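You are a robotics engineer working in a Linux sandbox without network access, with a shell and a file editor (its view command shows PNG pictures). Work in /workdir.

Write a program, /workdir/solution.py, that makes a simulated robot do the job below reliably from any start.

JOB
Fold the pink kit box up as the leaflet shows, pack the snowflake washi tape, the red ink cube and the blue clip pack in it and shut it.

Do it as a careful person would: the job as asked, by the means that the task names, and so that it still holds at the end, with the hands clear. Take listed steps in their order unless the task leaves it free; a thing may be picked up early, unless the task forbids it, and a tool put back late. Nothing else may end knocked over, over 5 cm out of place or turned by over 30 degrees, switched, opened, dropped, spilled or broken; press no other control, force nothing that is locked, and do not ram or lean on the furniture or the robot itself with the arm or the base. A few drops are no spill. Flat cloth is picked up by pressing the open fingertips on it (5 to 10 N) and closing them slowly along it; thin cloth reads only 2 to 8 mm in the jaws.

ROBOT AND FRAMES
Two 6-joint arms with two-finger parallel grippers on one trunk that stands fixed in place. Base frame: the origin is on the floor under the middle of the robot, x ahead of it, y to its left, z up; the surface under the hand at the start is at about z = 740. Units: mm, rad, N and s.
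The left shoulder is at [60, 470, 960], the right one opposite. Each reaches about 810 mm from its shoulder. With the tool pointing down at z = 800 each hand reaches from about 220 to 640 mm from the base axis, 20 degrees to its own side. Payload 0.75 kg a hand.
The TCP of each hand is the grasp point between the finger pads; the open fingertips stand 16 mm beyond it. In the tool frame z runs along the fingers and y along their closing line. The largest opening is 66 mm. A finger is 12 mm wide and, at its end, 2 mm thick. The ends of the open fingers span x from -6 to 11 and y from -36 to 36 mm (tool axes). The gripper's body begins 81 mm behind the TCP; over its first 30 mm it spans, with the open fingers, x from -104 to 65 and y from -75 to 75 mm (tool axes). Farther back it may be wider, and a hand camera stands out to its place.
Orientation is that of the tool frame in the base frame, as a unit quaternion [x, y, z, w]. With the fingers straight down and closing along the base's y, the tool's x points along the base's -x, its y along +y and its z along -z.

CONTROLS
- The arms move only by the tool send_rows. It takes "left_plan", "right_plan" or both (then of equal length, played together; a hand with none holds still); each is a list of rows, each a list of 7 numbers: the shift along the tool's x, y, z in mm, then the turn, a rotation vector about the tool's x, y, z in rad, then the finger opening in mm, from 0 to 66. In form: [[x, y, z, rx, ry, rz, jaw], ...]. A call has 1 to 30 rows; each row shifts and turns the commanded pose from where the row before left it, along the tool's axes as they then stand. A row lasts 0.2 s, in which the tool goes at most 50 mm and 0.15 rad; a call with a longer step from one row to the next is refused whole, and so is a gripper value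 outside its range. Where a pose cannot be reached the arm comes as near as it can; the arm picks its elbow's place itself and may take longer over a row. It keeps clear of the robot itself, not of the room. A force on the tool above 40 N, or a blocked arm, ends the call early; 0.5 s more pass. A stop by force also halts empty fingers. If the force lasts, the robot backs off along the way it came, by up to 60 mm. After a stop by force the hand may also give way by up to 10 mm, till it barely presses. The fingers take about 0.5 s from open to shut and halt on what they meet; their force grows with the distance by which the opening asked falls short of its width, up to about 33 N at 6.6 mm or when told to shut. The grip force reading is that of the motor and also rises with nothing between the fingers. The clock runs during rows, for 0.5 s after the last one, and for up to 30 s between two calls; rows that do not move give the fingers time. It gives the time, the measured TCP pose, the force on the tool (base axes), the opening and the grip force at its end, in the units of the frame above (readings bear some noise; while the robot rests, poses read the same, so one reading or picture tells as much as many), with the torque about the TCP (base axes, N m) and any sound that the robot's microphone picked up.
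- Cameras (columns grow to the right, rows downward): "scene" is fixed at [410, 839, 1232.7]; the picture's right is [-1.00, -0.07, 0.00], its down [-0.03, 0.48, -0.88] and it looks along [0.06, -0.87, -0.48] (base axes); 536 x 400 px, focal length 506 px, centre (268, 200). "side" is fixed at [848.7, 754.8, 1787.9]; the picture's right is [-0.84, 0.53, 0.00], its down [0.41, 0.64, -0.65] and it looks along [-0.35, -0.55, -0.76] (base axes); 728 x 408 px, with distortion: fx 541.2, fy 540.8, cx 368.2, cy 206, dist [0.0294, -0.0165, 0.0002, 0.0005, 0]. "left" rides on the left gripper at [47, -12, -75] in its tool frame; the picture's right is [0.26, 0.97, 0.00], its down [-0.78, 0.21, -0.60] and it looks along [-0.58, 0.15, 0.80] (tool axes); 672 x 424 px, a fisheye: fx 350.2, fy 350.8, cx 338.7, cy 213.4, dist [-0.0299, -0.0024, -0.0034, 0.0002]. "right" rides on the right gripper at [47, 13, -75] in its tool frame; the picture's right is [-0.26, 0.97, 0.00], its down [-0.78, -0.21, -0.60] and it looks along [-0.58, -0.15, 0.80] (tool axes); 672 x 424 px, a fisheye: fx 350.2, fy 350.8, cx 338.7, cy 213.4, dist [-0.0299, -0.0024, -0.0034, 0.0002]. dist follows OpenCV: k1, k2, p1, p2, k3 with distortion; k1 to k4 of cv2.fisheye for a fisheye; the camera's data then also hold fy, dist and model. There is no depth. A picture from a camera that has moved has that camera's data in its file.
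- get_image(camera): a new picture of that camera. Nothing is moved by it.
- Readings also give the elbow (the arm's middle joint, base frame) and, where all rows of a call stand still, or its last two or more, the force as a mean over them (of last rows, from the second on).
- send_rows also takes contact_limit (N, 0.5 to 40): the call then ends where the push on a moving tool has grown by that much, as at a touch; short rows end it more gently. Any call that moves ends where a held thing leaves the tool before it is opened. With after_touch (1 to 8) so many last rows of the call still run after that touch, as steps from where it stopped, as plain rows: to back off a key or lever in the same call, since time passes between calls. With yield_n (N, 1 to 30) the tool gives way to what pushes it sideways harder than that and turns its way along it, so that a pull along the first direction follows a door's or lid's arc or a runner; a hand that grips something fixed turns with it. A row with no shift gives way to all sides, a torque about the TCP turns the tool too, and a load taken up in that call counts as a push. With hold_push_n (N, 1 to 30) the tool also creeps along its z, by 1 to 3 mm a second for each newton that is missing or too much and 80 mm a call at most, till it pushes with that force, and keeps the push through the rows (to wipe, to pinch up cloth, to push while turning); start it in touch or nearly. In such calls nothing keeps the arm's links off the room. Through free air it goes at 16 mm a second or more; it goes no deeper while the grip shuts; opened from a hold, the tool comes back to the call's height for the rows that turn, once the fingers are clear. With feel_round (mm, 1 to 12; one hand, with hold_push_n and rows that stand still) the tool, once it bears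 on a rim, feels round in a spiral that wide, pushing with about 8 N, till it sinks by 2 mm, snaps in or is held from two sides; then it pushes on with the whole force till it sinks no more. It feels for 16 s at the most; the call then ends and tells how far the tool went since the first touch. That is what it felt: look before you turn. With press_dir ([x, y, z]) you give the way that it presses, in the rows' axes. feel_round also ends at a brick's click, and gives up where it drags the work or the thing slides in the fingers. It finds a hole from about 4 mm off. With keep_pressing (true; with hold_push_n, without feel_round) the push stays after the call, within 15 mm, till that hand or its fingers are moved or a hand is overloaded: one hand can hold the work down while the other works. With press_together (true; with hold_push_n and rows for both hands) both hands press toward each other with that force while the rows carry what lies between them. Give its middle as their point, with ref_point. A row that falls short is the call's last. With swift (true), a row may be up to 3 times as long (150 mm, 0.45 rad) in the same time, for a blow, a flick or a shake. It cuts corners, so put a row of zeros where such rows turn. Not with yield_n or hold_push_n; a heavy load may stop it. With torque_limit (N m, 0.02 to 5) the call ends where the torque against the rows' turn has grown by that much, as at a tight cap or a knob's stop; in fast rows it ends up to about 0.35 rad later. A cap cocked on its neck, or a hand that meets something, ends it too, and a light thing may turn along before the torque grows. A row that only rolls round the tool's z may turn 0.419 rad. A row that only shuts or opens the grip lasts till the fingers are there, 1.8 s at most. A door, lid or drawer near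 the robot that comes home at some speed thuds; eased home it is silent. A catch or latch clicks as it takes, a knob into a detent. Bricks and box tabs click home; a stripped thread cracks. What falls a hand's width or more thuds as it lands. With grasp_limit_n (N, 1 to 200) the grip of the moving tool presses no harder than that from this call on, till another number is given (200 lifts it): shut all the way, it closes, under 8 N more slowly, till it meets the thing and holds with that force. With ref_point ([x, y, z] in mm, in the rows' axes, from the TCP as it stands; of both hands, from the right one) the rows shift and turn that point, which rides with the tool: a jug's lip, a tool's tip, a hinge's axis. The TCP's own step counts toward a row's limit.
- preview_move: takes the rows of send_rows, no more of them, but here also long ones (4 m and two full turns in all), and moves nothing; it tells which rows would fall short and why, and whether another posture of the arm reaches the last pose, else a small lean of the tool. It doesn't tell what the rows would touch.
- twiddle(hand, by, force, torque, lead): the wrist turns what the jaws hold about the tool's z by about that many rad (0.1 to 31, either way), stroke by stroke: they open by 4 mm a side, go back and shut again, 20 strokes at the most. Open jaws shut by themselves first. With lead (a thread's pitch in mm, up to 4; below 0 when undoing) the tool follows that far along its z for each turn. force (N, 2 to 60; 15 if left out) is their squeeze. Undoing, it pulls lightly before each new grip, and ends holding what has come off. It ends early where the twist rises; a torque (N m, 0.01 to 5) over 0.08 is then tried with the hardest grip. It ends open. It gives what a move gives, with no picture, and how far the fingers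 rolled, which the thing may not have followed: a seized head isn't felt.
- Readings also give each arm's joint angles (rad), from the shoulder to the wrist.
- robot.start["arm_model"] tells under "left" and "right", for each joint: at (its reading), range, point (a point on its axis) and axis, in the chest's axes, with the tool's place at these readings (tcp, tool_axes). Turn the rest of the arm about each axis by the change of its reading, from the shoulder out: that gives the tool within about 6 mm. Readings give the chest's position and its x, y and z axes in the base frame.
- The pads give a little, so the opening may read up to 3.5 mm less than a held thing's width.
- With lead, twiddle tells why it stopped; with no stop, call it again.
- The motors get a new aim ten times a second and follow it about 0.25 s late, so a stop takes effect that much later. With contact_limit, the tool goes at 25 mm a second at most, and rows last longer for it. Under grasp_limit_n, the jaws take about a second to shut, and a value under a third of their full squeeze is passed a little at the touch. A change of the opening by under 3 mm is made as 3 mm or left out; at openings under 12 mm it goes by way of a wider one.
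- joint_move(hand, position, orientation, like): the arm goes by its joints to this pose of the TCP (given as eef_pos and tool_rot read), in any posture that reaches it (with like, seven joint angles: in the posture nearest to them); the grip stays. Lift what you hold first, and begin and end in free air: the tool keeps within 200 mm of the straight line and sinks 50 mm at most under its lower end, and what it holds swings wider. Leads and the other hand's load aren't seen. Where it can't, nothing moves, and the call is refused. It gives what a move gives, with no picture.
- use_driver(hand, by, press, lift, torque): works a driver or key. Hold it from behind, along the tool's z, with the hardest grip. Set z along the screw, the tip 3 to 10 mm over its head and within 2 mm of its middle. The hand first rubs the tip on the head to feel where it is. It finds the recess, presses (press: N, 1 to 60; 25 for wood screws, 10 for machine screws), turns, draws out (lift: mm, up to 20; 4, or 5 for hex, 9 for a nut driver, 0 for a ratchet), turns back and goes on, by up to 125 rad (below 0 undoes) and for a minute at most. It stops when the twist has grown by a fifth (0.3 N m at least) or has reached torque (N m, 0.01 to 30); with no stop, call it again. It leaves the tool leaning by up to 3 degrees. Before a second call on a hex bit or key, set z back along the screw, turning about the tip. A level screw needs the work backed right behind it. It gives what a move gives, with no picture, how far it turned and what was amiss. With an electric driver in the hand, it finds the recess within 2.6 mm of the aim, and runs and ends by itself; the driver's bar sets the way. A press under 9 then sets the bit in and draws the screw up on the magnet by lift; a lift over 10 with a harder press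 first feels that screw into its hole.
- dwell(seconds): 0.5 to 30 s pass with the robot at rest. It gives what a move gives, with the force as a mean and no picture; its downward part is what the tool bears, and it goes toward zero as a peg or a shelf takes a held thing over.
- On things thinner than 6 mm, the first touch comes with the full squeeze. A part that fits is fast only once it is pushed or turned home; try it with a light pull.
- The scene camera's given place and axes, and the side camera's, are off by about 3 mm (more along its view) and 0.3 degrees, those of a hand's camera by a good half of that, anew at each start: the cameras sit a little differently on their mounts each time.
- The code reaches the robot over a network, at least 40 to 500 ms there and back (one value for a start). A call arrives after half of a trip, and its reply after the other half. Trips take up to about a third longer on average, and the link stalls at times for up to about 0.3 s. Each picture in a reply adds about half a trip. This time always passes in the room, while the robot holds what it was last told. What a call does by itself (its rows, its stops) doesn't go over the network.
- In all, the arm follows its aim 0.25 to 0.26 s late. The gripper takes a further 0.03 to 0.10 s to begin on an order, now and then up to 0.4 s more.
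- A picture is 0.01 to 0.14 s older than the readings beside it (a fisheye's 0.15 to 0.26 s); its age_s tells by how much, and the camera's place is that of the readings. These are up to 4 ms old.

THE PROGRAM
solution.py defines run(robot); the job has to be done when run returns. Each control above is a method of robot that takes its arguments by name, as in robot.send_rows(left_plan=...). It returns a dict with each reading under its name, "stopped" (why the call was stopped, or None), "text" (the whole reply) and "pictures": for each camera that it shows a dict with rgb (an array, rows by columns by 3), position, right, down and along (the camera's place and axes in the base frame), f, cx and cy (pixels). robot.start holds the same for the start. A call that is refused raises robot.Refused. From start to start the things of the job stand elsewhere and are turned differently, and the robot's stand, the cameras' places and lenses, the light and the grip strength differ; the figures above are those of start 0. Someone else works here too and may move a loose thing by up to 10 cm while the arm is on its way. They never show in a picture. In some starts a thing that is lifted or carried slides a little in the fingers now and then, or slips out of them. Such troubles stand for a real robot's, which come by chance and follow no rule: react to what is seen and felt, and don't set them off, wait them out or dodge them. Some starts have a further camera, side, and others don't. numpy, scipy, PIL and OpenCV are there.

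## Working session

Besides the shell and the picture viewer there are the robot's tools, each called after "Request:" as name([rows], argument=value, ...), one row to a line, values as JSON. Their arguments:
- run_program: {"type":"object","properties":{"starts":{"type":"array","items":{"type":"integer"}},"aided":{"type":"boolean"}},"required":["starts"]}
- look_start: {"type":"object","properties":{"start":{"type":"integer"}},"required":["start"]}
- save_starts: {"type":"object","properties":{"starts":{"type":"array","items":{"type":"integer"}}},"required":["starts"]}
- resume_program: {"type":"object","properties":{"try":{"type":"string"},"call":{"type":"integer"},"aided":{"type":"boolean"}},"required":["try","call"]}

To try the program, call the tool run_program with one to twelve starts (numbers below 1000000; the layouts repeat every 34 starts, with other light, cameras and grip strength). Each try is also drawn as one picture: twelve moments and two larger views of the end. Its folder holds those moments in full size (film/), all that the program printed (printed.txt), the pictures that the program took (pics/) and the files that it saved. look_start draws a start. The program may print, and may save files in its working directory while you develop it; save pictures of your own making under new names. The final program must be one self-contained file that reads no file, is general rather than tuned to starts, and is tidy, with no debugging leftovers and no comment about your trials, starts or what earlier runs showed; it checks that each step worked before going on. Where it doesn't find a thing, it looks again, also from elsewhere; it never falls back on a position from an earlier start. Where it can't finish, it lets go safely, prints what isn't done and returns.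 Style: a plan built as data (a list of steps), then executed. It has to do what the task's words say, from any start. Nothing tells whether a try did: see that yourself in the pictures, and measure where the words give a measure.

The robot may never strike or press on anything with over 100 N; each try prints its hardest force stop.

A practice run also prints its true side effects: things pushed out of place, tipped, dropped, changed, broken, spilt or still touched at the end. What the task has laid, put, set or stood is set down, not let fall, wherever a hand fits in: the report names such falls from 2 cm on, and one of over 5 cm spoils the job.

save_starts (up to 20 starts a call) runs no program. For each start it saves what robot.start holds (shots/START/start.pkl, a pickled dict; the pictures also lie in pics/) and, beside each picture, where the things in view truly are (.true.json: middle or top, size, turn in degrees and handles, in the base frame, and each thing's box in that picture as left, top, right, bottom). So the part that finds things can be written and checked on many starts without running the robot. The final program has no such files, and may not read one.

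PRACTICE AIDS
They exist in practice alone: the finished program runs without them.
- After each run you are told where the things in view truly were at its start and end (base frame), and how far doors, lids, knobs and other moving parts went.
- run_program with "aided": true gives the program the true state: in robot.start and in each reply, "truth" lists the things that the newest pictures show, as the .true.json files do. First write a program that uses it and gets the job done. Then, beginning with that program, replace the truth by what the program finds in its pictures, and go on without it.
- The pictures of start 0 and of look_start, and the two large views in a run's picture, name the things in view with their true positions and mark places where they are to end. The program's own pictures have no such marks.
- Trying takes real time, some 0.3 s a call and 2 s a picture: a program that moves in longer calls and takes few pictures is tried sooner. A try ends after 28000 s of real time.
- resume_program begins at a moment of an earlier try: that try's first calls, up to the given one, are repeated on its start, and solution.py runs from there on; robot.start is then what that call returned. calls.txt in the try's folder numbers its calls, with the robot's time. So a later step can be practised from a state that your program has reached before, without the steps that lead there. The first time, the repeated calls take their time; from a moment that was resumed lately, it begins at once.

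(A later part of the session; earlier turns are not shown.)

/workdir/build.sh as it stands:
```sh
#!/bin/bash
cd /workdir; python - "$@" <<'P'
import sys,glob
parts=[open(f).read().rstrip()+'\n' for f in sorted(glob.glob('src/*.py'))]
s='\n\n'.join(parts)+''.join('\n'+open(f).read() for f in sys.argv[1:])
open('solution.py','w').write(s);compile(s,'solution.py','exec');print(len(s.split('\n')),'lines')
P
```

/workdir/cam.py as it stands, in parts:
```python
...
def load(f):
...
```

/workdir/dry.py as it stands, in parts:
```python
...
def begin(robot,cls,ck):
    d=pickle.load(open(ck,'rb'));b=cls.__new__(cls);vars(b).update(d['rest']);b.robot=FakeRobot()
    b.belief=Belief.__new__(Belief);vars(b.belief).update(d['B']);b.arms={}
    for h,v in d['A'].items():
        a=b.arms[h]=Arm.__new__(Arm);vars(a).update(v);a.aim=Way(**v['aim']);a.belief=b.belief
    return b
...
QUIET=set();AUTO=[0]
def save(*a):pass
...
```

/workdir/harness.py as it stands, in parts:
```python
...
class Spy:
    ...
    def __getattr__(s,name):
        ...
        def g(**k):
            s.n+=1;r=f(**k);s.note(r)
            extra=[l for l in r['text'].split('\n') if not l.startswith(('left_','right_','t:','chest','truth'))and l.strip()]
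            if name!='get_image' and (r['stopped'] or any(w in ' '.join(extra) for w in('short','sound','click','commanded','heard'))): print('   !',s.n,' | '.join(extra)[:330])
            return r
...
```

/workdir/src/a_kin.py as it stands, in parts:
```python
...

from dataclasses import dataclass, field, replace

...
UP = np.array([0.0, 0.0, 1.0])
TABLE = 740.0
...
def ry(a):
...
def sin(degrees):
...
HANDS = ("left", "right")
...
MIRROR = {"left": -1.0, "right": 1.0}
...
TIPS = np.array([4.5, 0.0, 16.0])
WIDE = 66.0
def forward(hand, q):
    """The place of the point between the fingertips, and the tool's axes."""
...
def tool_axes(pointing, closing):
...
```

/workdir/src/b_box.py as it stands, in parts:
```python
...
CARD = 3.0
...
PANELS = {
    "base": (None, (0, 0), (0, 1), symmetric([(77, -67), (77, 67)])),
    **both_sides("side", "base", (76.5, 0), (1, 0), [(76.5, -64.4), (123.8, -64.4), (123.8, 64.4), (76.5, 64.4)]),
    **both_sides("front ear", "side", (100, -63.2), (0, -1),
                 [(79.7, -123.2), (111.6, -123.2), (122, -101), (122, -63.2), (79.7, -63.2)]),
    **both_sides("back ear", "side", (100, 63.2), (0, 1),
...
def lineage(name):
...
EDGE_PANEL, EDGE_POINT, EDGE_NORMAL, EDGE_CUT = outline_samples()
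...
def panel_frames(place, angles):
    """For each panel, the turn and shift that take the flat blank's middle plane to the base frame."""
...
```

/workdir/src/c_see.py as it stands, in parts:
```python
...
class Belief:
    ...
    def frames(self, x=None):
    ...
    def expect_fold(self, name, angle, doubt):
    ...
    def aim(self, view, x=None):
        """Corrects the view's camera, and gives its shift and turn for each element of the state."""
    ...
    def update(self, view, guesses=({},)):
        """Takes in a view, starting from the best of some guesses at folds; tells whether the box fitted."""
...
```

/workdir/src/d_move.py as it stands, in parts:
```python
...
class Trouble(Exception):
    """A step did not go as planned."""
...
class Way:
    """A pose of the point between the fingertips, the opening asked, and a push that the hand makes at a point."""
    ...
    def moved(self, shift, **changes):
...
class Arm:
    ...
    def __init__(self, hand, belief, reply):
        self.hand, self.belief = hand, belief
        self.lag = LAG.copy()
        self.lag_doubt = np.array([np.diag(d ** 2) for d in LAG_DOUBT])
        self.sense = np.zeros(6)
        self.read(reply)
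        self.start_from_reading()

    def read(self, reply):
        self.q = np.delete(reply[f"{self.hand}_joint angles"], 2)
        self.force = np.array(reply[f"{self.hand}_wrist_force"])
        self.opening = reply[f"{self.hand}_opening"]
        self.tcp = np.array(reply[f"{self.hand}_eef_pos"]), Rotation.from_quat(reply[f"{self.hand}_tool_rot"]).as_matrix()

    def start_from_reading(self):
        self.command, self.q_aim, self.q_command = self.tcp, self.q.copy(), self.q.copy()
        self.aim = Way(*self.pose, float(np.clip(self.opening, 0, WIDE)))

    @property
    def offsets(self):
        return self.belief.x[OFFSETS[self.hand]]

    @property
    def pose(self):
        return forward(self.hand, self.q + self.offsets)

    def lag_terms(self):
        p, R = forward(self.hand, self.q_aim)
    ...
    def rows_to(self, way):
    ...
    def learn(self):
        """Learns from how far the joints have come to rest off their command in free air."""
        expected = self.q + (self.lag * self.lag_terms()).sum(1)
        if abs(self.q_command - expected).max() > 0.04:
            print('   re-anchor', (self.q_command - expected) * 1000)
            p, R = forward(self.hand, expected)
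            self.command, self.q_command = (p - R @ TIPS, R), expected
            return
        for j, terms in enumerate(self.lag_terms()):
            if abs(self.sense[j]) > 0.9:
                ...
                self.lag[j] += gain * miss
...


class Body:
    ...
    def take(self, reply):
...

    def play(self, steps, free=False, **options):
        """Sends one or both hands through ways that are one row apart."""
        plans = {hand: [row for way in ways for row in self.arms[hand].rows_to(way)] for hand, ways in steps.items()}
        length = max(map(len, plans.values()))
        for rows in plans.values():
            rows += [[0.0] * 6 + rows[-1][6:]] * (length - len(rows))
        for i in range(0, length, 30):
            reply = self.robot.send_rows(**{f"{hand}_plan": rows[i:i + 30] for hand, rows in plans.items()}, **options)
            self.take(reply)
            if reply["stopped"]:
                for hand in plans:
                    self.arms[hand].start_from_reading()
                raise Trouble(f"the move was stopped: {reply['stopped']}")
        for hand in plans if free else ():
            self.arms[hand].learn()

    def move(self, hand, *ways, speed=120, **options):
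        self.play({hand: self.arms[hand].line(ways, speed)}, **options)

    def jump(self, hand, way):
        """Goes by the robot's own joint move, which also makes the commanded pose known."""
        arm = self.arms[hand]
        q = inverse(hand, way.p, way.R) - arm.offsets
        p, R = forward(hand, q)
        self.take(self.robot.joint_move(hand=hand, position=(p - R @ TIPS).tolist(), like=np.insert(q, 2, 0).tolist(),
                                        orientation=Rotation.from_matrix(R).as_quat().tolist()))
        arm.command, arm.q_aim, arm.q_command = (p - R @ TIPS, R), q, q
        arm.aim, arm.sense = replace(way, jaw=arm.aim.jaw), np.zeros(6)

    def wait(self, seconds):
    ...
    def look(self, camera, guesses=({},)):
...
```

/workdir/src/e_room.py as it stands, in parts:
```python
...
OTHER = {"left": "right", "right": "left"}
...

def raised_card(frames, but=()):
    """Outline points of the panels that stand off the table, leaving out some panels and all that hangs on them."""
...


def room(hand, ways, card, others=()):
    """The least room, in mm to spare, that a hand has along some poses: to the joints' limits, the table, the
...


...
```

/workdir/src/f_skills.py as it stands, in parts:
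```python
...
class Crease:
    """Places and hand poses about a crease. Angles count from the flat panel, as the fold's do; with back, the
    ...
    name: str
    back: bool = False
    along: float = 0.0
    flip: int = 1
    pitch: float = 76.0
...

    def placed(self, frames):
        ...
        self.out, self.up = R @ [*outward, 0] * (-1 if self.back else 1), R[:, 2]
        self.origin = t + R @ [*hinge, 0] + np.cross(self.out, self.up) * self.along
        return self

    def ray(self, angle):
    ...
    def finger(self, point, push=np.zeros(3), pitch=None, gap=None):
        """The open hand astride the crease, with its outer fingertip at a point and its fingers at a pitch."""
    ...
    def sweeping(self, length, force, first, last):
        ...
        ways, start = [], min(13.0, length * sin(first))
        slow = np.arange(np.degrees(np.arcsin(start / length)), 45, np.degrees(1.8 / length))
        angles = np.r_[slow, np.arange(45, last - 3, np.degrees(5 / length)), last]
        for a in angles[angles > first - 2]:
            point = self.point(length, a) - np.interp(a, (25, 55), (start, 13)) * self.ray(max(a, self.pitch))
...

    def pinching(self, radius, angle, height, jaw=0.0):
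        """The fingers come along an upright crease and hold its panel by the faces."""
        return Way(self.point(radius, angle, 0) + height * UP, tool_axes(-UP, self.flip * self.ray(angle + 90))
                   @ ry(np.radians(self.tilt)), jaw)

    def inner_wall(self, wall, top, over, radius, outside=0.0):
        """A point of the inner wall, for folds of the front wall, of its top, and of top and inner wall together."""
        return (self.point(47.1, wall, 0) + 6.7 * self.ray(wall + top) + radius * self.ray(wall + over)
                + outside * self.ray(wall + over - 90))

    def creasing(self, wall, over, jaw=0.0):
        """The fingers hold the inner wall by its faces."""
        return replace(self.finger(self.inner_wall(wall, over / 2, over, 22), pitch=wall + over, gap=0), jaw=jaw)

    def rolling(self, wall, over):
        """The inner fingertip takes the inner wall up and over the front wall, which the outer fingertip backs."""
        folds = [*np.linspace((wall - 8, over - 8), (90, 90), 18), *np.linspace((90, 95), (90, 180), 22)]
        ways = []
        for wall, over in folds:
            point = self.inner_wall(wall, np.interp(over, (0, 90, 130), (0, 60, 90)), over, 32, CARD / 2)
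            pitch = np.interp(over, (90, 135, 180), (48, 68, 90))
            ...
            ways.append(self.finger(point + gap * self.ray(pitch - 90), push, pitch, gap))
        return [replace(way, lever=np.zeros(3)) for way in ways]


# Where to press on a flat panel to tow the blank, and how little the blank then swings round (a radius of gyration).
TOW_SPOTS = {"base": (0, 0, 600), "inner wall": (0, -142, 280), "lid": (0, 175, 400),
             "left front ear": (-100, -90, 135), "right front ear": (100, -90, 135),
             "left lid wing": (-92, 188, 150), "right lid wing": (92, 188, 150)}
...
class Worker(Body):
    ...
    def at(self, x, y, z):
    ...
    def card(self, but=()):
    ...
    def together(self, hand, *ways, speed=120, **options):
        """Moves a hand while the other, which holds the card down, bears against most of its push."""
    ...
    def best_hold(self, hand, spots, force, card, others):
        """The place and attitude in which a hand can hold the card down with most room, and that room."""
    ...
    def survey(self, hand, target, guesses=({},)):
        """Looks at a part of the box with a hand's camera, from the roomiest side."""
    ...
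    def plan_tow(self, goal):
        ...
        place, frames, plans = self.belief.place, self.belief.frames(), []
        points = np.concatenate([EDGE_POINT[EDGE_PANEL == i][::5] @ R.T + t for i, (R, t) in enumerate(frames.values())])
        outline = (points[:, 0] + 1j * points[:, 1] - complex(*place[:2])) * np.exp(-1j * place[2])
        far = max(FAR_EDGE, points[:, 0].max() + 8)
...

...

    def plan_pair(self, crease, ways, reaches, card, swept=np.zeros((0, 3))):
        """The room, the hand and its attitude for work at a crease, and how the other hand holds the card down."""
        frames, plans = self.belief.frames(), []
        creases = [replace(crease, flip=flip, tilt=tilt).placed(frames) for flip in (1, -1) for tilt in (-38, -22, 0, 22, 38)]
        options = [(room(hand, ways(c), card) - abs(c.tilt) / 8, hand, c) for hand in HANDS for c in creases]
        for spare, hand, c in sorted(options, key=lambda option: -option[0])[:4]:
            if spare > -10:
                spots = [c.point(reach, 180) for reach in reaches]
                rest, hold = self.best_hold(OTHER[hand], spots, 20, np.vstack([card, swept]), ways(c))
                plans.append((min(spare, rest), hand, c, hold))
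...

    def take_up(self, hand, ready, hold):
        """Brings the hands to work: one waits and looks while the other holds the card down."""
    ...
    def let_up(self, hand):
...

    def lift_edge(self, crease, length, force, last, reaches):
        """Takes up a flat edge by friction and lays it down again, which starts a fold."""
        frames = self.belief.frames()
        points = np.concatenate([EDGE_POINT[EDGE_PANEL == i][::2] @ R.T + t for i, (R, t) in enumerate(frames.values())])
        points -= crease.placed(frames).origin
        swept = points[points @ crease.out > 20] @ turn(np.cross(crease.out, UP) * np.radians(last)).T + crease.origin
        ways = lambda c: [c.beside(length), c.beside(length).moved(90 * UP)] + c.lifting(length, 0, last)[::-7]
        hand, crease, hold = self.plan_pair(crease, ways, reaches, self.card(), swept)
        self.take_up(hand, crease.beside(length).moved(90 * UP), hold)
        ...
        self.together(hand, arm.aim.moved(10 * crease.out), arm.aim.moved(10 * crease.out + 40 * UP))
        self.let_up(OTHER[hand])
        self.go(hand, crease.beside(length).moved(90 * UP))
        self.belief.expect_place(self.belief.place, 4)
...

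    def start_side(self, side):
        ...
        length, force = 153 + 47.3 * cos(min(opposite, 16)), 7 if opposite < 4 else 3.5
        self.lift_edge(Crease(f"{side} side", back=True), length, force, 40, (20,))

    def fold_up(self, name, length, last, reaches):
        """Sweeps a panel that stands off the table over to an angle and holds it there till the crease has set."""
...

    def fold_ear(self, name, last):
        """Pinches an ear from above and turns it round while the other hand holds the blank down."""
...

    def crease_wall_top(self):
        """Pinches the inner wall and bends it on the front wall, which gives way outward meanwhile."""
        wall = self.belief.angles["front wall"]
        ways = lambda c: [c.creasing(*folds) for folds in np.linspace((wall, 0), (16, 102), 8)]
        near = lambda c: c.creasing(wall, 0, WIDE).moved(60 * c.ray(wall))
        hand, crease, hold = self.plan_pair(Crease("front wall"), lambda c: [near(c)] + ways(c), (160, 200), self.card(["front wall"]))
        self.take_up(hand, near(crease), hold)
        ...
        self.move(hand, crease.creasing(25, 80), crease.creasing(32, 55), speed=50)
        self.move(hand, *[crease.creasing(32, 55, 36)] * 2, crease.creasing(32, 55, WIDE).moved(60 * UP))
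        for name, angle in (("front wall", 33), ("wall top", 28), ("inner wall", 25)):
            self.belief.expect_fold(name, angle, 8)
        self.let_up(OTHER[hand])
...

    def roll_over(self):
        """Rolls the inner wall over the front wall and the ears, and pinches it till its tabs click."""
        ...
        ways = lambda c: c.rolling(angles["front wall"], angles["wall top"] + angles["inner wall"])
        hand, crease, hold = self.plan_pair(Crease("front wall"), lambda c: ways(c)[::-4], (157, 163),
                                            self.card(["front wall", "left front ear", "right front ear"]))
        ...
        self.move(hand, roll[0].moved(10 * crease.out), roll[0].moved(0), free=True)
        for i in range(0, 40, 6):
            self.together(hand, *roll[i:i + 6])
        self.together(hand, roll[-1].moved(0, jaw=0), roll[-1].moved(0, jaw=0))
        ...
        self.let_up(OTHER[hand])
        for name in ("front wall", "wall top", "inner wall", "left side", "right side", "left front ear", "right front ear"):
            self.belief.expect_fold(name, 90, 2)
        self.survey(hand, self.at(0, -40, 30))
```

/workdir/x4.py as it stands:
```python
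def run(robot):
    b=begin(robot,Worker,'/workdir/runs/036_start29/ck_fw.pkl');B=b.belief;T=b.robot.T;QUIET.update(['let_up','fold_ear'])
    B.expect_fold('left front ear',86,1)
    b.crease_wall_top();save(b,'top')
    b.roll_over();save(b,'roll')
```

```bash
cd /workdir; python - <<'P'
import pickle,numpy as np
np.set_printoptions(precision=1,suppress=True,linewidth=200)
for r in('036','038'):
    J=pickle.load(open(f'runs/{r}_start29/joints.pkl','rb'))
    for n,h,qc,q,s,F,T,push,lag in J[-6:]: print(r,n,h,(qc-q)*1000,F,push)
P
tail -3 runs/038_start29/calls.txt | cut -c1-300
```

```text
036 371 left [ 11.   23.9  13.   39.   -7.4 -11.2] [ 0.8  1.6 21.4] [ -0.   -1.3 -20. ]
036 371 right [  6.6  -5.8 -28.5  -5.    6.8  18.6] [-1.7 -4.   1.1] [0.  2.  0.1]
036 372 left [ 15.1  21.3   9.6  37.1 -11.  -14.2] [ 0.2  3.1 20.6] [ -0.   -2.5 -20. ]
036 372 right [ 23.3   3.5 -25.7  -3.9 -18.7  20.6] [ -7.4 -14.2  13. ] [ 0.1  3.8 -3.2]
036 373 left [ 12.   29.1  12.8  35.7 -16.5 -33.2] [-0.4  1.9  2.1] [ -0.   -0.3 -20. ]
036 373 right [ 44.9  54.  -39.6 -50.5 -59.7  78.7] [ 0.7 -0.7  1.4] [ 0.   0.4 -5. ]
038 387 left [  2.7  23.7  18.7 -19.2   5.9   7.6] [ 0.8 -1.9 19.9] [  0.   0. -20.]
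038 387 right [  6.1  -5.1 -19.5 -13.    2.5  16.6] [-1.9 -2.8  1.7] [ 0.   0.  -1.5]
038 388 left [  2.7  23.7  18.7 -19.2   5.9   7.6] [ 1.9 -1.4 20.9] [  0.   0. -20.]
038 388 right [  5.3  -6.5 -12.6  -8.2  -0.9   1.3] [-1.5 -1.5  3.2] [ 0.   0.  -3.3]
038 389 left [  4.7  25.7  18.7 -23.2   3.9  13.6] [ 1.3 -0.2  2.5] [  0.   0. -20.]
038 389 right [ 9.1  4.5 -4.1 -2.3 -5.9 -6.7] [-0.2  0.   1.5] [ 0.   0.  -4.5]
387 973.5 s send_rows
388 975.5 s send_rows
389 978.2 s send_rows
```

```bash
cd /workdir
python - <<'P'
s=open('src/d_move.py').read()
old=s[s.index('    def play(self'):s.index('    def move(self')]
new='''    def play(self, steps, free=False, **options):
        """Sends one or both hands through ways that are one row apart; a hand with none keeps its aim."""
        count, rows = max(map(len, steps.values())), []
        ways = {hand: (steps.get(hand, []) + [steps.get(hand, [arm.aim])[-1]] * count)[:count] for hand, arm in self.arms.items()}
        for i in range(count):
            parts = {hand: arm.rows_to(ways[hand][i]) for hand, arm in self.arms.items()}
            for k in range(max(map(len, parts.values()))):
                rows.append((i, {hand: part[k] if k < len(part) else [0.0] * 6 + part[-1][6:] for hand, part in parts.items()}))
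        for first in range(0, len(rows), 30):
            call = rows[first:first + 30]
            reply = self.robot.send_rows(**{f"{hand}_plan": [row[hand] for _, row in call] for hand in HANDS}, **options)
            self.take(reply)
            if reply["stopped"]:
                for arm in self.arms.values():
                    arm.start_from_reading()
                slip = re.search(r"row (\\d+).*held thing left", reply["stopped"])
                if not slip:
                    raise Trouble(f"the move was stopped: {reply['stopped']}")
                done = call[min(int(slip[1]), len(call)) - 1][0]
                return self.play({hand: rest[min(done + 1, count - 1):] for hand, rest in ways.items()}, **options)
        for hand in steps if free else ():
            self.arms[hand].learn()

'''
s=s.replace(old,new)
open('src/d_move.py','w').write(s)
s=open('src/a_kin.py').read()
s=s.replace("from dataclasses","import re\nfrom dataclasses")
open('src/a_kin.py','w').write(s)
s=open('src/f_skills.py').read()
s=s.replace('''        """The fingers hold the inner wall by its faces."""
        return replace(self.finger(self.inner_wall(wall, over / 2, over, 22), pitch=wall + over, gap=0), jaw=jaw)''','''        """The fingers hold the inner wall and the wall top by their faces."""
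        return replace(self.finger(self.inner_wall(wall, over, over, -4.7), pitch=wall + over, gap=0), jaw=jaw)''')
s=s.replace("np.interp(over, (0, 90, 130), (0, 60, 90))","min(over, 90)")
s=s.replace("(16, 102), 8)","(12, 98), 8)").replace("moved(60 * c.ray(wall))","moved(80 * c.ray(wall))")
s=s.replace('''crease.creasing(32, 55, WIDE).moved(60 * UP))
        for name, angle in (("front wall", 33), ("wall top", 28), ("inner wall", 25)):
            self.belief.expect_fold(name, angle, 8)''','''crease.creasing(32, 55, WIDE).moved(80 * UP))
        for name, angle in (("front wall", 35), ("wall top", 48), ("inner wall", 4)):
            self.belief.expect_fold(name, angle, 8)''')
s=s.replace('''        for i in range(0, 40, 6):
            self.together(hand, *roll[i:i + 6])''','''        self.move(hand, *roll[:18])
        for i in range(18, 40, 8):
            self.move(hand, *roll[i:i + 8])''')
open('src/f_skills.py','w').write(s)
s=open('harness.py').read()
s=s.replace("' | '.join(extra)[:330]","' | '.join(e for e in extra if 'joints allow' not in e)[:230]")
open('harness.py','w').write(s)
P
python dry.py x4.py 2>&1 | tail -4|cut -c1-200; ./build.sh harness.py x4.py
```

```text
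   plan 0 right Crease(name='front wall', back=False, along=0.0, flip=-1, pitch=76.0, gap=40.0, tilt=0) [ 0.  0. -1.]
   plan 29 right Crease(name='front wall', back=False, along=0.0, flip=-1, pitch=76.0, gap=40.0, tilt=0) [-0.13 -0.22 -0.97]
dry ok 1.6
1208 lines
```

Request:
resume_program(try="036_start29", call=362, aided=true)

```text
start 29: the program ran to its end; ended at 996 s after 36 calls; force stops 0; side effects: kb board was pushed out of place; picture: runs/039_start29/film.png
truly, at the start (base frame, mm): pink kit box middle [396.0, 140.0, 741.0], turned -16.0 degrees; snowflake washi tape middle [475.0, -236.0, 757.0], turned -97.0 degrees; pink kit box inside top [396.0, 142.0, 743.0], turned -16.0 degrees; red ink cube middle [400.0, -213.0, 757.0], turned 71.0 degrees; blue clip pack middle [336.0, -166.0, 757.0], turned 57.0 degrees; goods board middle [403.0, -205.0, 744.0], turned 63.0 degrees; pink kit box front wall middle [371.0, 53.0, 741.0], turned to -0.0 degrees (shut 90.0, open 0.0); pink kit box left front ear middle [275.0, 78.0, 741.0], turned to -0.0 degrees (shut 90.0, open 0.0); pink kit box wall top middle [364.0, 27.0, 741.0], turned to -0.0 degrees (shut 90.0, open 0.0); pink kit box inner wall middle [357.0, 2.0, 741.0], turned to 0.0 degrees (shut 90.0, open 0.0); pink kit box left side middle [299.0, 167.0, 741.0], turned to -0.0 degrees (shut 90.0, open 0.0); pink kit box right front ear middle [467.0, 24.0, 741.0], turned to -0.0 degrees (shut 90.0, open 0.0); pink kit box back wall middle [420.0, 227.0, 741.0], turned to -0.0 degrees (shut 90.0, open 0.0); pink kit box right side middle [492.0, 113.0, 741.0], turned to -0.0 degrees (shut 90.0, open 0.0); pink kit box left back ear middle [324.0, 254.0, 741.0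], turned to 0.0 degrees (shut 90.0, open 0.0); pink kit box right back ear middle [516.0, 200.0, 741.0], turned to 0.0 degrees (shut 90.0, open 0.0)
truly, at the end (base frame, mm): pink kit box middle [362.0, 13.0, 742.0], turned 0.0 degrees; snowflake washi tape middle [474.0, -326.0, 757.0], turned -93.0 degrees; pink kit box inside top [362.0, 15.0, 743.0], turned 0.0 degrees; red ink cube middle [398.0, -304.0, 757.0], turned 75.0 degrees; blue clip pack middle [331.0, -263.0, 757.0], turned 61.0 degrees; pink kit box right back ear middle [417.0, 78.0, 769.0], turned to 85.8 degrees (shut 90.0, open 0.0); pink kit box back wall middle [362.0, 103.0, 742.0], turned to -0.0 degrees (shut 90.0, open 0.0); pink kit box left back ear middle [309.0, 78.0, 768.0], turned to 86.2 degrees (shut 90.0, open 0.0); pink kit box lid middle [363.0, 188.0, 742.0], turned to 0.0 degrees (shut 90.0, open 0.0); pink kit box right lid wing middle [452.0, 191.0, 742.0], turned to 1.2 degrees (shut 90.0, open 0.0); pink kit box right side middle [442.0, 13.0, 765.0], turned to 80.1 degrees (shut 90.0, open 0.0); pink kit box left lid wing middle [273.0, 192.0, 742.0], turned to 0.1 degrees (shut 90.0, open 0.0); pink kit box inner wall middle [361.0, -64.0, 799.0], turned to 34.5 degrees (shut 90.0, open 0.0); pink kit box left side middle [282.0, 13.0, 765.0], turned to 82.3 degrees (shut 90.0, open 0.0); pink kit box lid flap middle [363.0, 269.0, 742.0], turned to 0.1 degrees (shut 90.0, open 0.0); pink kit box left front ear middle [311.0, -52.0, 769.0], turned to 86.1 degrees (shut 90.0, open 0.0)
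truly, parts that move: pink kit box front wall turns from 90 (shut) to 0 (open) degrees: -0 at the start, -0 to 91.3 on the way, 50.1 at the end; pink kit box left front ear turns from 90 (shut) to 0 (open) degrees: -0 at the start, -0 to 106.5 on the way, 86.1 at the end; pink kit box wall top turns from 90 (shut) to 0 (open) degrees: -0 at the start, -0 to 97.3 on the way, 56.8 at the end; pink kit box inner wall turns from 90 (shut) to 0 (open) degrees: 0 at the start, 0 to 62.2 on the way, 34.5 at the end; pink kit box left side turns from 90 (shut) to 0 (open) degrees: -0 at the start, -0 to 90 on the way, 82.3 at the end; pink kit box right front ear turns from 90 (shut) to 0 (open) degrees: -0 at the start, -0 to 111.2 on the way, 85.4 at the end; pink kit box back wall turns from 90 (shut) to 0 (open) degrees: -0 at the start, -0.1 to 4.8 on the way, -0 at the end; pink kit box right side turns from 90 (shut) to 0 (open) degrees: -0 at the start, -0 to 91.7 on the way, 80.1 at the end
   plan 0 right Crease(name='front wall', back=False, along=0.0, flip=-1, pitch=76.0, gap=40.0, tilt=0) [ 0.  0. -1.]
   look 368 right ok (92, 93) [359.4  13.9  -0.9] 
370 crease_wa:1098 r 362,11,-1 fw=49 lfe=86 wt=1 iw=1 ls=82 rfe=85 rs=80 lbe=86 rbe=86 rlw=1 |@2,-98,39 e 2,-0,-0 F -2,-4,3 o2.2
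371 crease_wa:1099 r 362,11,-1 fw=16 wt=89 iw=5 |@2,-111,17 e 2,1,4 F -2,-5,4 o2.2
373 crease_wa:1101 r 362,11,-1 fw=30 wt=56 iw=2 |@1,-107,28 e 1,-0,-1 F 3,4,-1 o2.2
374 crease_wa:1102 r 362,11,-1 wt=51 |@1,-106,109 e 1,0,1 F -1,-1,-2 o66.0
   look 378 right ok (247, 273) [359.2  13.8  -0.8] wt=47/51 iw=6/2
== top call 378 t 951
   plan 29 right Crease(name='front wall', back=False, along=0.0, flip=-1, pitch=76.0, gap=40.0, tilt=0) [-0.1 -0.2 -1. ]
   look 384 right ok (57, 71) [359.3  14.   -0.9] wt=47/51 iw=6/2
386 roll_over:1117 r 361,11,-1 fw=91 lfe=106 wt=73 iw=12 ls=86 rfe=111 rs=86 |@1,-49,34 e 1,-2,2 F -3,-6,9 o54.2
387 roll_over:1119 r 361,11,-1 lfe=96 wt=81 iw=25 ls=89 rfe=107 rs=92 |@2,-48,32 e 2,2,9 F -5,-7,15 o41.3
   ! 388 stopped in row 4 (right hand): the held thing left the tool; the commanded pose is now the measured one
   ! 389 stopped in row 4 (right hand): the held thing left the tool; the commanded pose is now the measured one
390 roll_over:1119 l 362,13,-1 z4 t3 fw=89 lfe=90 wt=97 iw=58 ls=90 rfe=90 bw=3 rs=90 |@1,96,5 e 1,-1,1 F 2,-3,11 o0.0
390 roll_over:1119 l 362,13,-1 z4 t3  |@1,96,5 e 1,-1,1 F 2,-3,11 o0.0
390 roll_over:1119 r 362,13,-1 z4 t3  |@3,-55,25 e 3,2,8 F -3,-5,0 o21.8
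391 roll_over:1119 r 362,13,0 z6 t5 iw=62 bw=5 |@4,-54,31 e 4,9,15 F -4,-4,2 o18.5
392 roll_over:1120 r 362,13,0 z6 t5  |@3,-54,31 e 3,9,15 F -2,-4,2 o18.5
394 roll_over:1122 r 362,13,0 fw=50 lfe=86 wt=57 iw=34 rfe=85 bw=-0 |@1,-58,100 e 1,5,13 F -0,1,-2 o29.5
   look 398 right FAIL (100, 227) [359.3  14.   -0.9] rs=90/80 ls=90/82 rfe=90/85 lfe=90/86 fw=90/50 wt=90/57 iw=90/34
== roll call 398 t 995
```

```bash
cd /workdir
python - <<'P'
s=open('src/d_move.py').read()
s=s.replace('''                for arm in self.arms.values():
                    arm.start_from_reading()
                slip = re.search(r"row (\\d+).*held thing left", reply["stopped"])
                if not slip:
''','''                slip = re.search(r"row (\\d+).*held thing left", reply["stopped"])
                for arm in self.arms.values():
                    arm.lose_command(keep_aim=bool(slip))
                if not slip:
''')
s=s.replace('''        self.read(reply)
        self.start_from_reading()
''','''        self.read(reply)
        self.aim = Way(*self.pose)
        self.lose_command(keep_aim=False)
''')
old=s[s.index('    def start_from_reading'):s.index('    @property\n    def offsets')]
new='''    def lose_command(self, keep_aim):
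        """After a stop the command is where the tool then was; unless it leans on something it has sagged since."""
        sag = 0.5 * (self.aim.push[2] > -10)
        if not keep_aim:
            self.q_aim, self.aim = self.q.copy(), Way(*self.pose, float(np.clip(self.opening, 0, WIDE)))
        self.assume_command(self.q + sag * self.lag[:, 0] * self.lag_terms()[:, 0])
        self.in_doubt = True

    def assume_command(self, q):
        p, R = forward(self.hand, q)
        self.command, self.q_command, self.in_doubt = (p - R @ TIPS, R), q, False

'''
s=s.replace(old,new)
s=s.replace('''        if abs(self.q_command - expected).max() > 0.04:
            print('   re-anchor', (self.q_command - expected) * 1000)
            p, R = forward(self.hand, expected)
            self.command, self.q_command = (p - R @ TIPS, R), expected
            return
''','''        if self.in_doubt or abs(self.q_command - expected).max() > 0.04:
            print('   re-anchor', (self.q_command - expected) * 1000)
            return self.assume_command(expected)
''')
s=s.replace('''        arm.command, arm.q_aim, arm.q_command = (p - R @ TIPS, R), q, q
        arm.aim, arm.sense =''','''        arm.assume_command(q)
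        arm.q_aim, arm.aim, arm.sense = q,''')
s=s.replace("        self.tcp = np.array(reply[f\"{self.hand}_eef_pos\"]), Rotation.from_quat(reply[f\"{self.hand}_tool_rot\"]).as_matrix()\n","")
open('src/d_move.py','w').write(s)
s=open('src/f_skills.py').read()
old=s[s.index('        folds = [*np.linspace((wall - 8'):s.index('        return [replace(way, lever=')]
new='''        folds = [*np.linspace((wall - 8, over - 8), (90, 90), 18), *np.linspace((90, 93), (90, 153), 21)]
        ways = []
        for wall, over in folds:
            point = self.inner_wall(wall, min(over, 90), over, np.interp(over, (115, 150), (35, 39)), CARD / 2)
            pitch = np.interp(over, (90, 115, 153), (50, 62, 94))
            gap = 56 if over <= 90 else (CARD / 2 - (point - self.origin) @ self.out) / sin(pitch)
            push = -np.interp(over, (55, 90, 125, 150), (0, 9, 9, 3)) * self.up
            ways.append(self.finger(point + gap * self.ray(pitch - 90), push, pitch, gap))
'''
s=s.replace(old,new)
s=s.replace('''        return [replace(way, lever=np.zeros(3)) for way in ways]
''','''        return [replace(way, lever=np.zeros(3)) for way in ways]

    def clicking(self, pitch, jaw=0.0):
        """The fingers squeeze the front wall and the inner wall together low down."""
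        return replace(self.finger(self.point(9.5, 90, -3.4), -2 * self.up, pitch, 0), jaw=jaw)
''')
old=s[s.index("        for i in range(18, 40, 8):"):s.index("        self.let_up(OTHER[hand])\n        for name in (\"front wall\", \"wall top\"")]
new='''        for i in range(18, 39, 7):
            self.move(hand, *roll[i:i + 7])
        for _ in range(3):
            self.move(hand, *[crease.clicking(pitch) for pitch in (91, 88, 85, 82, 80)])
            self.move(hand, *[crease.clicking(pitch) for pitch in (84, 88, 92, 94, 90)])
            if self.arms[hand].opening < 11:
                break
        self.move(hand, *[crease.clicking(90, 30)] * 2, crease.clicking(90, 30).moved(80 * UP), free=True)
'''
s=s.replace(old,new)
open('src/f_skills.py','w').write(s)
for f in('harness.py','dry.py'):
    s=open(f).read()
    s=s.replace("vars(a).update(v);","a.in_doubt=False;vars(a).update(v);")
    s=s.replace("for w in('short','sound','click','commanded','heard')","for w in('short','ound','click','commanded','heard')")
    open(f,'w').write(s)
P
cat > x4.py <<'P'
def run(robot):
    b=begin(robot,Worker,'/workdir/runs/039_start29/ck_top.pkl');B=b.belief;T=b.robot.T;QUIET.update(['let_up','fold_ear'])
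    b.roll_over();save(b,'roll')
P
python dry.py x4.py 2>&1 | tail -4|cut -c1-200; ./build.sh harness.py x4.py
```

```text
   plan 28 right Crease(name='front wall', back=False, along=0.0, flip=-1, pitch=76.0, gap=40.0, tilt=0) [-0.25 -0.43 -0.87]
dry ok 0.9
1219 lines
```

Request:
resume_program(try="039_start29", call=378, aided=true)

```text
start 29: the program ran to its end; ended at 998 s after 20 calls; force stops 0; side effects: kb board was pushed out of place; picture: runs/040_start29/film.png
truly, at the start (base frame, mm): pink kit box middle [396.0, 140.0, 741.0], turned -16.0 degrees; snowflake washi tape middle [475.0, -236.0, 757.0], turned -97.0 degrees; pink kit box inside top [396.0, 142.0, 743.0], turned -16.0 degrees; red ink cube middle [400.0, -213.0, 757.0], turned 71.0 degrees; blue clip pack middle [336.0, -166.0, 757.0], turned 57.0 degrees; goods board middle [403.0, -205.0, 744.0], turned 63.0 degrees; pink kit box front wall middle [371.0, 53.0, 741.0], turned to -0.0 degrees (shut 90.0, open 0.0); pink kit box left front ear middle [275.0, 78.0, 741.0], turned to -0.0 degrees (shut 90.0, open 0.0); pink kit box wall top middle [364.0, 27.0, 741.0], turned to -0.0 degrees (shut 90.0, open 0.0); pink kit box inner wall middle [357.0, 2.0, 741.0], turned to 0.0 degrees (shut 90.0, open 0.0); pink kit box left side middle [299.0, 167.0, 741.0], turned to -0.0 degrees (shut 90.0, open 0.0); pink kit box right front ear middle [467.0, 24.0, 741.0], turned to -0.0 degrees (shut 90.0, open 0.0); pink kit box back wall middle [420.0, 227.0, 741.0], turned to -0.0 degrees (shut 90.0, open 0.0); pink kit box right side middle [492.0, 113.0, 741.0], turned to -0.0 degrees (shut 90.0, open 0.0); pink kit box left back ear middle [324.0, 254.0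, 741.0], turned to 0.0 degrees (shut 90.0, open 0.0); pink kit box right back ear middle [516.0, 200.0, 741.0], turned to 0.0 degrees (shut 90.0, open 0.0)
truly, at the end (base frame, mm): pink kit box middle [361.0, 13.0, 742.0], turned 0.0 degrees; snowflake washi tape middle [474.0, -326.0, 757.0], turned -93.0 degrees; pink kit box inside top [361.0, 15.0, 743.0], turned 0.0 degrees; red ink cube middle [398.0, -304.0, 757.0], turned 75.0 degrees; blue clip pack middle [331.0, -263.0, 757.0], turned 61.0 degrees; pink kit box right back ear middle [412.0, 78.0, 766.0], turned to 85.8 degrees (shut 90.0, open 0.0); pink kit box lid middle [361.0, 188.0, 742.0], turned to 0.2 degrees (shut 90.0, open 0.0); pink kit box back wall middle [361.0, 103.0, 742.0], turned to -0.0 degrees (shut 90.0, open 0.0); pink kit box right lid wing middle [451.0, 191.0, 742.0], turned to 1.2 degrees (shut 90.0, open 0.0); pink kit box left back ear middle [311.0, 78.0, 766.0], turned to 86.3 degrees (shut 90.0, open 0.0); pink kit box left lid wing middle [272.0, 191.0, 742.0], turned to 0.1 degrees (shut 90.0, open 0.0); pink kit box lid flap middle [361.0, 269.0, 742.0], turned to 0.1 degrees (shut 90.0, open 0.0); pink kit box wall top middle [361.0, -50.0, 789.0], turned to 79.3 degrees (shut 90.0, open 0.0); pink kit box right side middle [438.0, 13.0, 765.0], turned to 88.8 degrees (shut 90.0, open 0.0); pink kit box left front ear middle [313.0, -50.0, 766.0], turned to 89.6 degrees (shut 90.0, open 0.0); pink kit box left side middle [284.0, 13.0, 765.0], turned to 88.8 degrees (shut 90.0, open 0.0)
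truly, parts that move: pink kit box front wall turns from 90 (shut) to 0 (open) degrees: -0 at the start, -0 to 91.3 on the way, 89.5 at the end; pink kit box left front ear turns from 90 (shut) to 0 (open) degrees: -0 at the start, -0 to 107.4 on the way, 89.6 at the end; pink kit box wall top turns from 90 (shut) to 0 (open) degrees: -0 at the start, -0 to 97.1 on the way, 79.3 at the end; pink kit box inner wall turns from 90 (shut) to 0 (open) degrees: 0 at the start, 0 to 110.7 on the way, 99.7 at the end; pink kit box left side turns from 90 (shut) to 0 (open) degrees: -0 at the start, -0 to 90.2 on the way, 88.8 at the end; pink kit box right front ear turns from 90 (shut) to 0 (open) degrees: -0 at the start, -0 to 112.7 on the way, 89.6 at the end; pink kit box back wall turns from 90 (shut) to 0 (open) degrees: -0 at the start, -7.5 to 0.1 on the way, -0 at the end; pink kit box right side turns from 90 (shut) to 0 (open) degrees: -0 at the start, -0 to 91.7 on the way, 88.8 at the end
   plan 28 right Crease(name='front wall', back=False, along=0.0, flip=-1, pitch=76.0, gap=40.0, tilt=0) [-0.2 -0.4 -0.9]
   look 384 right ok (55, 71) [359.2  14.   -0.9] wt=47/51 iw=6/2
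386 roll_over:1127 r 361,11,-1 fw=91 lfe=107 wt=86 iw=10 ls=90 rfe=113 rs=91 lbe=86 rbe=86 rlw=1 |@0,-49,29 e 0,-3,-4 F -2,-2,8 o56.4
   ! 387 stopped in row 7 (right hand): the held thing left the tool; the commanded pose is now the measured one
   ! 388 stopped in row 1 (right hand): the held thing left the tool; the commanded pose is now the measured one
389 roll_over:1129 l 361,12,0 fw=86 lfe=89 wt=80 iw=41 ls=88 rfe=89 rs=88 |@1,95,6 e 1,-1,1 F 3,-4,13 o0.0
389 roll_over:1129 l 361,12,0  |@1,95,6 e 1,-1,1 F 3,-4,13 o0.0
389 roll_over:1129 r 361,12,0  |@1,-47,22 e 1,0,-3 F 0,1,3 o48.2
390 roll_over:1129 r 361,12,0 fw=87 wt=87 iw=50 |@-1,-50,17 e -1,0,-4 F -2,-2,3 o38.9
391 roll_over:1129 r 361,12,0 fw=89 wt=97 iw=58 ls=90 rs=90 |@-0,-55,14 e -0,-0,-1 F -4,-4,2 o26.6
392 roll_over:1131 r 362,13,0 z3 t2 fw=90 wt=69 iw=111 ls=88 bw=-8 rs=88 lid=6 |@1,-60,15 e 1,3,4 F 2,5,1 o9.6
   ! 393 heard: click, click
393 roll_over:1132 r 361,13,0 wt=80 iw=101 bw=-0 lid=0 |@0,-62,14 e 0,2,3 F 1,5,1 o8.4
   re-anchor [ 4.1  4.9 -0.4 -1.   3.4 10.8]
   re-anchor [-0.7 16.   3.3 -7.9 -5.   0.3]
   look 398 right ok (196, 232) [359.3  13.9  -0.8] wt=90/79 iw=90/100
== roll call 398 t 997
```

```bash
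cd /workdir
python - <<'P'
s=open('src/e_room.py').read()
old=s[s.index('def raised_card'):s.index('def room(')]
new='''def face_points(outline):
    """Points spread over a panel's face."""
    a = np.array(outline, float)
    grid = np.stack(np.meshgrid(*(np.arange(low + 6, high, 12) for low, high in zip(a.min(0), a.max(0)))), -1).reshape(-1, 2)
    inside = [cv2.pointPolygonTest(a.astype(np.float32), tuple(p), False) > 0 for p in grid]
    return np.insert(grid[inside], 2, 0, 1)


CARD_POINTS = {name: np.vstack([EDGE_POINT[EDGE_PANEL == i], face_points(PANELS[name][3])]) for i, name in enumerate(PANELS)}


def card_points(frames, but=()):
    """Points of the card, leaving out some panels and all that hangs on them."""
    return np.concatenate([CARD_POINTS[name] @ R.T + t for name, (R, t) in frames.items() if not set(but) & set(lineage(name))])


def raised_card(frames, but=()):
    points = card_points(frames, but)
    return points[points[:, 2] > TABLE + 12]


'''
s=s.replace(old,new)
open('src/e_room.py','w').write(s)
s=open('src/f_skills.py').read()
s=s.replace('''        self.origin = t + R @ [*hinge, 0] + np.cross(self.out, self.up) * self.along
''','''        self.origin, axis = t + R @ [*hinge, 0], np.cross(self.out, self.up)
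        self.axis = axis if axis[2] > 0 else -axis
''').replace("    along: float = 0.0\n","")
old=s[s.index('    def pinching('):s.index('    def inner_wall(')]
new='''    def pinching(self, radius, angle, height, jaw=0.0):
        """The fingers come down along a rising crease and hold its panel by the faces."""
        R = tool_axes(-self.axis, self.flip * self.ray(angle + 90)) @ ry(np.radians(self.tilt))
        return Way(self.point(radius, angle, 0) + height * self.axis, R, jaw)

    def squeezing(self, gap):
        """One finger slides in behind the lid, and the other pushes a wing over and presses it toward the lid."""
        return [self.pinching(x, 0, 14, jaw).moved((jaw / 2 - behind) * self.up)
                for x, jaw, behind in ((42, 40, 11), (-8, 38, 9), (-31, 31, 3), (-31, gap, 2))]

'''
s=s.replace(old,new)
s=s.replace('''        slow = np.arange(np.degrees(np.arcsin(start / length)), 45, np.degrees(1.8 / length))
        angles = np.r_[slow, np.arange(45, last - 3, np.degrees(5 / length)), last]
''','''        low, high = np.degrees(np.arcsin(np.array([start, 33]) / length))
        angles = np.r_[np.arange(low, high, np.degrees(1.8 / length)), np.arange(high, last - 1, np.degrees(3.5 / length + 0.03)), last]
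''')
s=s.replace('''        points = np.concatenate([EDGE_POINT[EDGE_PANEL == i][::2] @ R.T + t for i, (R, t) in enumerate(frames.values())])
        points -= crease.placed(frames).origin
''','''        points = card_points(frames) - crease.placed(frames).origin
''')
s=s.replace('''        points = np.concatenate([EDGE_POINT[EDGE_PANEL == i][::5] @ R.T + t for i, (R, t) in enumerate(frames.values())])
        outline = (points[:, 0] + 1j * points[:, 1]''','''        points = cv2.convexHull(card_points(frames)[:, :2].astype(np.float32))[:, 0]
        outline = (points[:, 0] + 1j * points[:, 1]''')
s=s.replace('''    def plan_pair(self, crease, ways, reaches, card, swept=np.zeros((0, 3))):''','''    def plan_pair(self, crease, ways, spots, card, swept=np.zeros((0, 3)), tilts=(-38, -22, 0, 22, 38)):''')
s=s.replace("for tilt in (-38, -22, 0, 22, 38)]\n        options","for tilt in tilts]\n        options")
s=s.replace('''                spots = [c.point(reach, 180) for reach in reaches]
                rest, hold = self.best_hold(OTHER[hand], spots, 20,''','''                rest, hold = self.best_hold(OTHER[hand], [self.at(x, y, CARD) for x, y in spots], 20,''')
s=s.replace("last, reaches)","last, spots)").replace("ways, reaches, self.card","ways, spots, self.card")
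s=s.replace("length, force, 40, (20,))",'length, force, 40, [(-96.5 * MIRROR[OTHER[side]], 0)])')
s=s.replace("(160, 200), self.card","[(0, 92), (0, 135)], self.card").replace("[::-4], (157, 163),","[::-4], [(0, 92)],")
old=s[s.index('    def fold_ear('):s.index('    def crease_wall_top(')]
new='''    def turn_round(self, name, radius, height, last, spots, tilts, upright=None):
        """Pinches a panel along its crease and turns it, while the other hand holds the box down."""
        first, true = self.belief.angles[name], lambda c: replace(c).placed(self.belief.frames())
        held = lambda c: replace(c).placed(panel_frames(self.belief.place, {**self.belief.angles, **(upright or {})}))
        turning = lambda c, first, last, n: [held(c).pinching(radius, a, height) for a in np.linspace(first, last, n)]
        off = lambda way, distance, jaw: way.moved(-distance * way.R[:, 2], jaw=jaw)
        astride = lambda c: true(c).pinching(radius, first, height, 32)
        ways = lambda c: [off(astride(c), 75, WIDE)] + turning(c, first, last, 7)
        hand, crease, hold = self.plan_pair(Crease(name), ways, spots, self.card([name, *(upright or ())]), self.card(), tilts)
        self.take_up(hand, ways(crease)[0], hold)
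        turns = turning(crease, first, last, 20)
        self.move(hand, off(astride(crease), 30, 32), astride(crease), speed=60, free=True)
        self.move(hand, turns[0].moved(0, jaw=12), turns[0], turns[0], turns[0])
        self.move(hand, *turns)
        self.wait(5)
        self.move(hand, *turning(crease, last, 0.6 * last, 9))
        way = self.arms[hand].aim
        self.move(hand, off(way, 0, 26), off(way, 0, 26), off(way, 40, 26), off(way, 75, WIDE), free=True)
        self.let_up(OTHER[hand])
        self.belief.expect_fold(name, 0.59 * last, 1.5)

    def fold_ear(self, name):
        side, end = PANELS[name][0], np.sign(PANELS[name][1][1])
        self.turn_round(name, 42, 2, 146, [(0, -end * y) for y in (45, 90, 135)], (-12, 0, 12), {side: 90})
        self.belief.expect_fold(side, self.belief.angles[side], 3)

    def start_wing(self, name):
        self.turn_round(name, 27, 24, 112, [(0, -15), (0, 5)], (-25, -12, 12, 25))
        self.belief.expect_fold("back wall", self.belief.angles["back wall"], 3)

    def squeeze_wing(self, name, last):
        """Presses a wing far over toward the lid, so that it comes to rest square to it."""
        gap = 40 * sin(last) + 2
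        off = lambda way: way.moved(-100 * way.R[:, 2], jaw=WIDE)
        ways = lambda c: [off(c.squeezing(gap)[0])] + c.squeezing(gap)
        hand, crease, hold = self.plan_pair(Crease(name), ways, [(0, -15), (0, 5)], self.card(["lid"]), self.card(), (-12, 0, 12))
        self.take_up(hand, ways(crease)[0], hold)
        path = crease.placed(self.belief.frames()).squeezing(gap)
        self.move(hand, path[0], free=True)
        self.move(hand, *path[1:], speed=40)
        self.wait(5)
        self.move(hand, path[2].moved(0, jaw=44), path[0].moved(0, jaw=50), speed=40)
        self.move(hand, off(path[0]), free=True)
        self.let_up(OTHER[hand])
        self.belief.expect_fold(name, 0.6 * last, 6)
        self.belief.expect_fold("back wall", self.belief.angles["back wall"], 3)
        self.look(hand)

    def fold_flap(self, last):
        """Pinches the flap and bends it while the lid is drawn back."""
        def pinch(c, wall, fold, jaw=0.0):
            c = replace(c).placed(panel_frames(self.belief.place, {**self.belief.angles, "back wall": wall}))
            return replace(c.finger(c.point(17, fold, 0), pitch=fold, gap=0), jaw=jaw)
        off = lambda way, jaw: way.moved(-70 * way.R[:, 2], jaw=jaw)
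        start = lambda: (self.belief.angles["back wall"], self.belief.angles["lid flap"])
        low = 32 - self.belief.angles["lid"]
        bending = lambda c: [pinch(c, *folds) for folds in np.linspace(start(), (low, last), 8)]
        ways = lambda c: [off(bending(c)[0], WIDE)] + bending(c)
        hand, crease, hold = self.plan_pair(Crease("lid flap"), ways, [(0, -15), (0, 5)], self.card(["lid flap", "lid"]), self.card())
        self.take_up(hand, ways(crease)[0], hold)
        self.move(hand, pinch(crease, *start(), 36), speed=80, free=True)
        self.move(hand, *bending(crease)[:1] * 3)
        self.move(hand, *bending(crease), speed=60)
        self.wait(5)
        self.move(hand, pinch(crease, low + 12, 0.6 * last), speed=60)
        self.move(hand, *[pinch(crease, low + 12, 0.6 * last, 36)] * 2, off(pinch(crease, low + 12, 0.6 * last), WIDE), free=True)
        self.let_up(OTHER[hand])
        self.belief.expect_fold("back wall", low + 12, 6)
        self.belief.expect_fold("lid flap", 0.6 * last, 6)
        self.survey(hand, self.at(0, 150, 80))

'''
s=s.replace(old,new)
s=s.replace('''        for name in ("front wall", "wall top", "inner wall", "left side", "right side", "left front ear", "right front ear"):
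            self.belief.expect_fold(name, 90, 2)
''','''        for name, angle in LOCKED.items():
            self.belief.expect_fold(name, angle, 0.5)
''')
s=s.replace('''# Where to press on a flat''','''LOCKED = {"front wall": 89.5, "wall top": 80, "inner wall": 99.5, "left side": 89, "right side": 89,
          "left front ear": 90, "right front ear": 90}

# Where to press on a flat''')
open('src/f_skills.py','w').write(s)
P
cat > x4.py <<'P'
def run(robot):
    b=begin(robot,Worker,'/workdir/runs/040_start29/ck_roll.pkl');B=b.belief;T=b.robot.T;QUIET.update(['let_up'])
    for n,a in LOCKED.items(): B.expect_fold(n,a,0.5)
    b.lift_edge(Crease('back wall'),209.5,4,28,[(0,0),(0,-20)]);save(b,'bl')
    b.fold_up('back wall',209.5,102,[(0,0),(0,-20)]);save(b,'bw')
    for n in('left lid wing','right lid wing'):
        b.start_wing(n);b.squeeze_wing(n,150);save(b,n[0]+'w')
    b.fold_flap(106);save(b,'flap')
P
python dry.py x4.py 2>&1 | tail -14|cut -c1-200; ./build.sh harness.py x4.py
```

```text
Traceback (most recent call last):
  File "/workdir/dry.py", line 22, in <module>
    exec(open(sys.argv[1]).read());t=time.time();run(None);print('dry ok',round(time.time()-t,1))
                                                 ~~~^^^^^^
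  File "<string>", line 7, in run
  File "/workdir/src/f_skills.py", line 361, in start_wing
    self.turn_round(name, 27, 24, 112, [(0, -15), (0, 5)], (-25, -12, 12, 25))
    ~~~~~~~~~~~~~~~^^^^^^^^^^^^^^^^^^^^^^^^^^^^^^^^^^^^^^^^^^^^^^^^^^^^^^^^^^^
  File "/workdir/src/f_skills.py", line 342, in turn_round
    hand, crease, hold = self.plan_pair(Crease(name), ways, spots, self.card([name, *(upright or ())]), self.card(), tilts)
                         ~~~~~~~~~~~~~~^^^^^^^^^^^^^^^^^^^^^^^^^^^^^^^^^^^^^^^^^^^^^^^^^^^^^^^^^^^^^^^^^^^^^^^^^^^^^^^^^^^^
  File "/workdir/src/f_skills.py", line 266, in plan_pair
    raise Trouble("there is no room for both hands")
off.Trouble: there is no room for both hands
1286 lines
```

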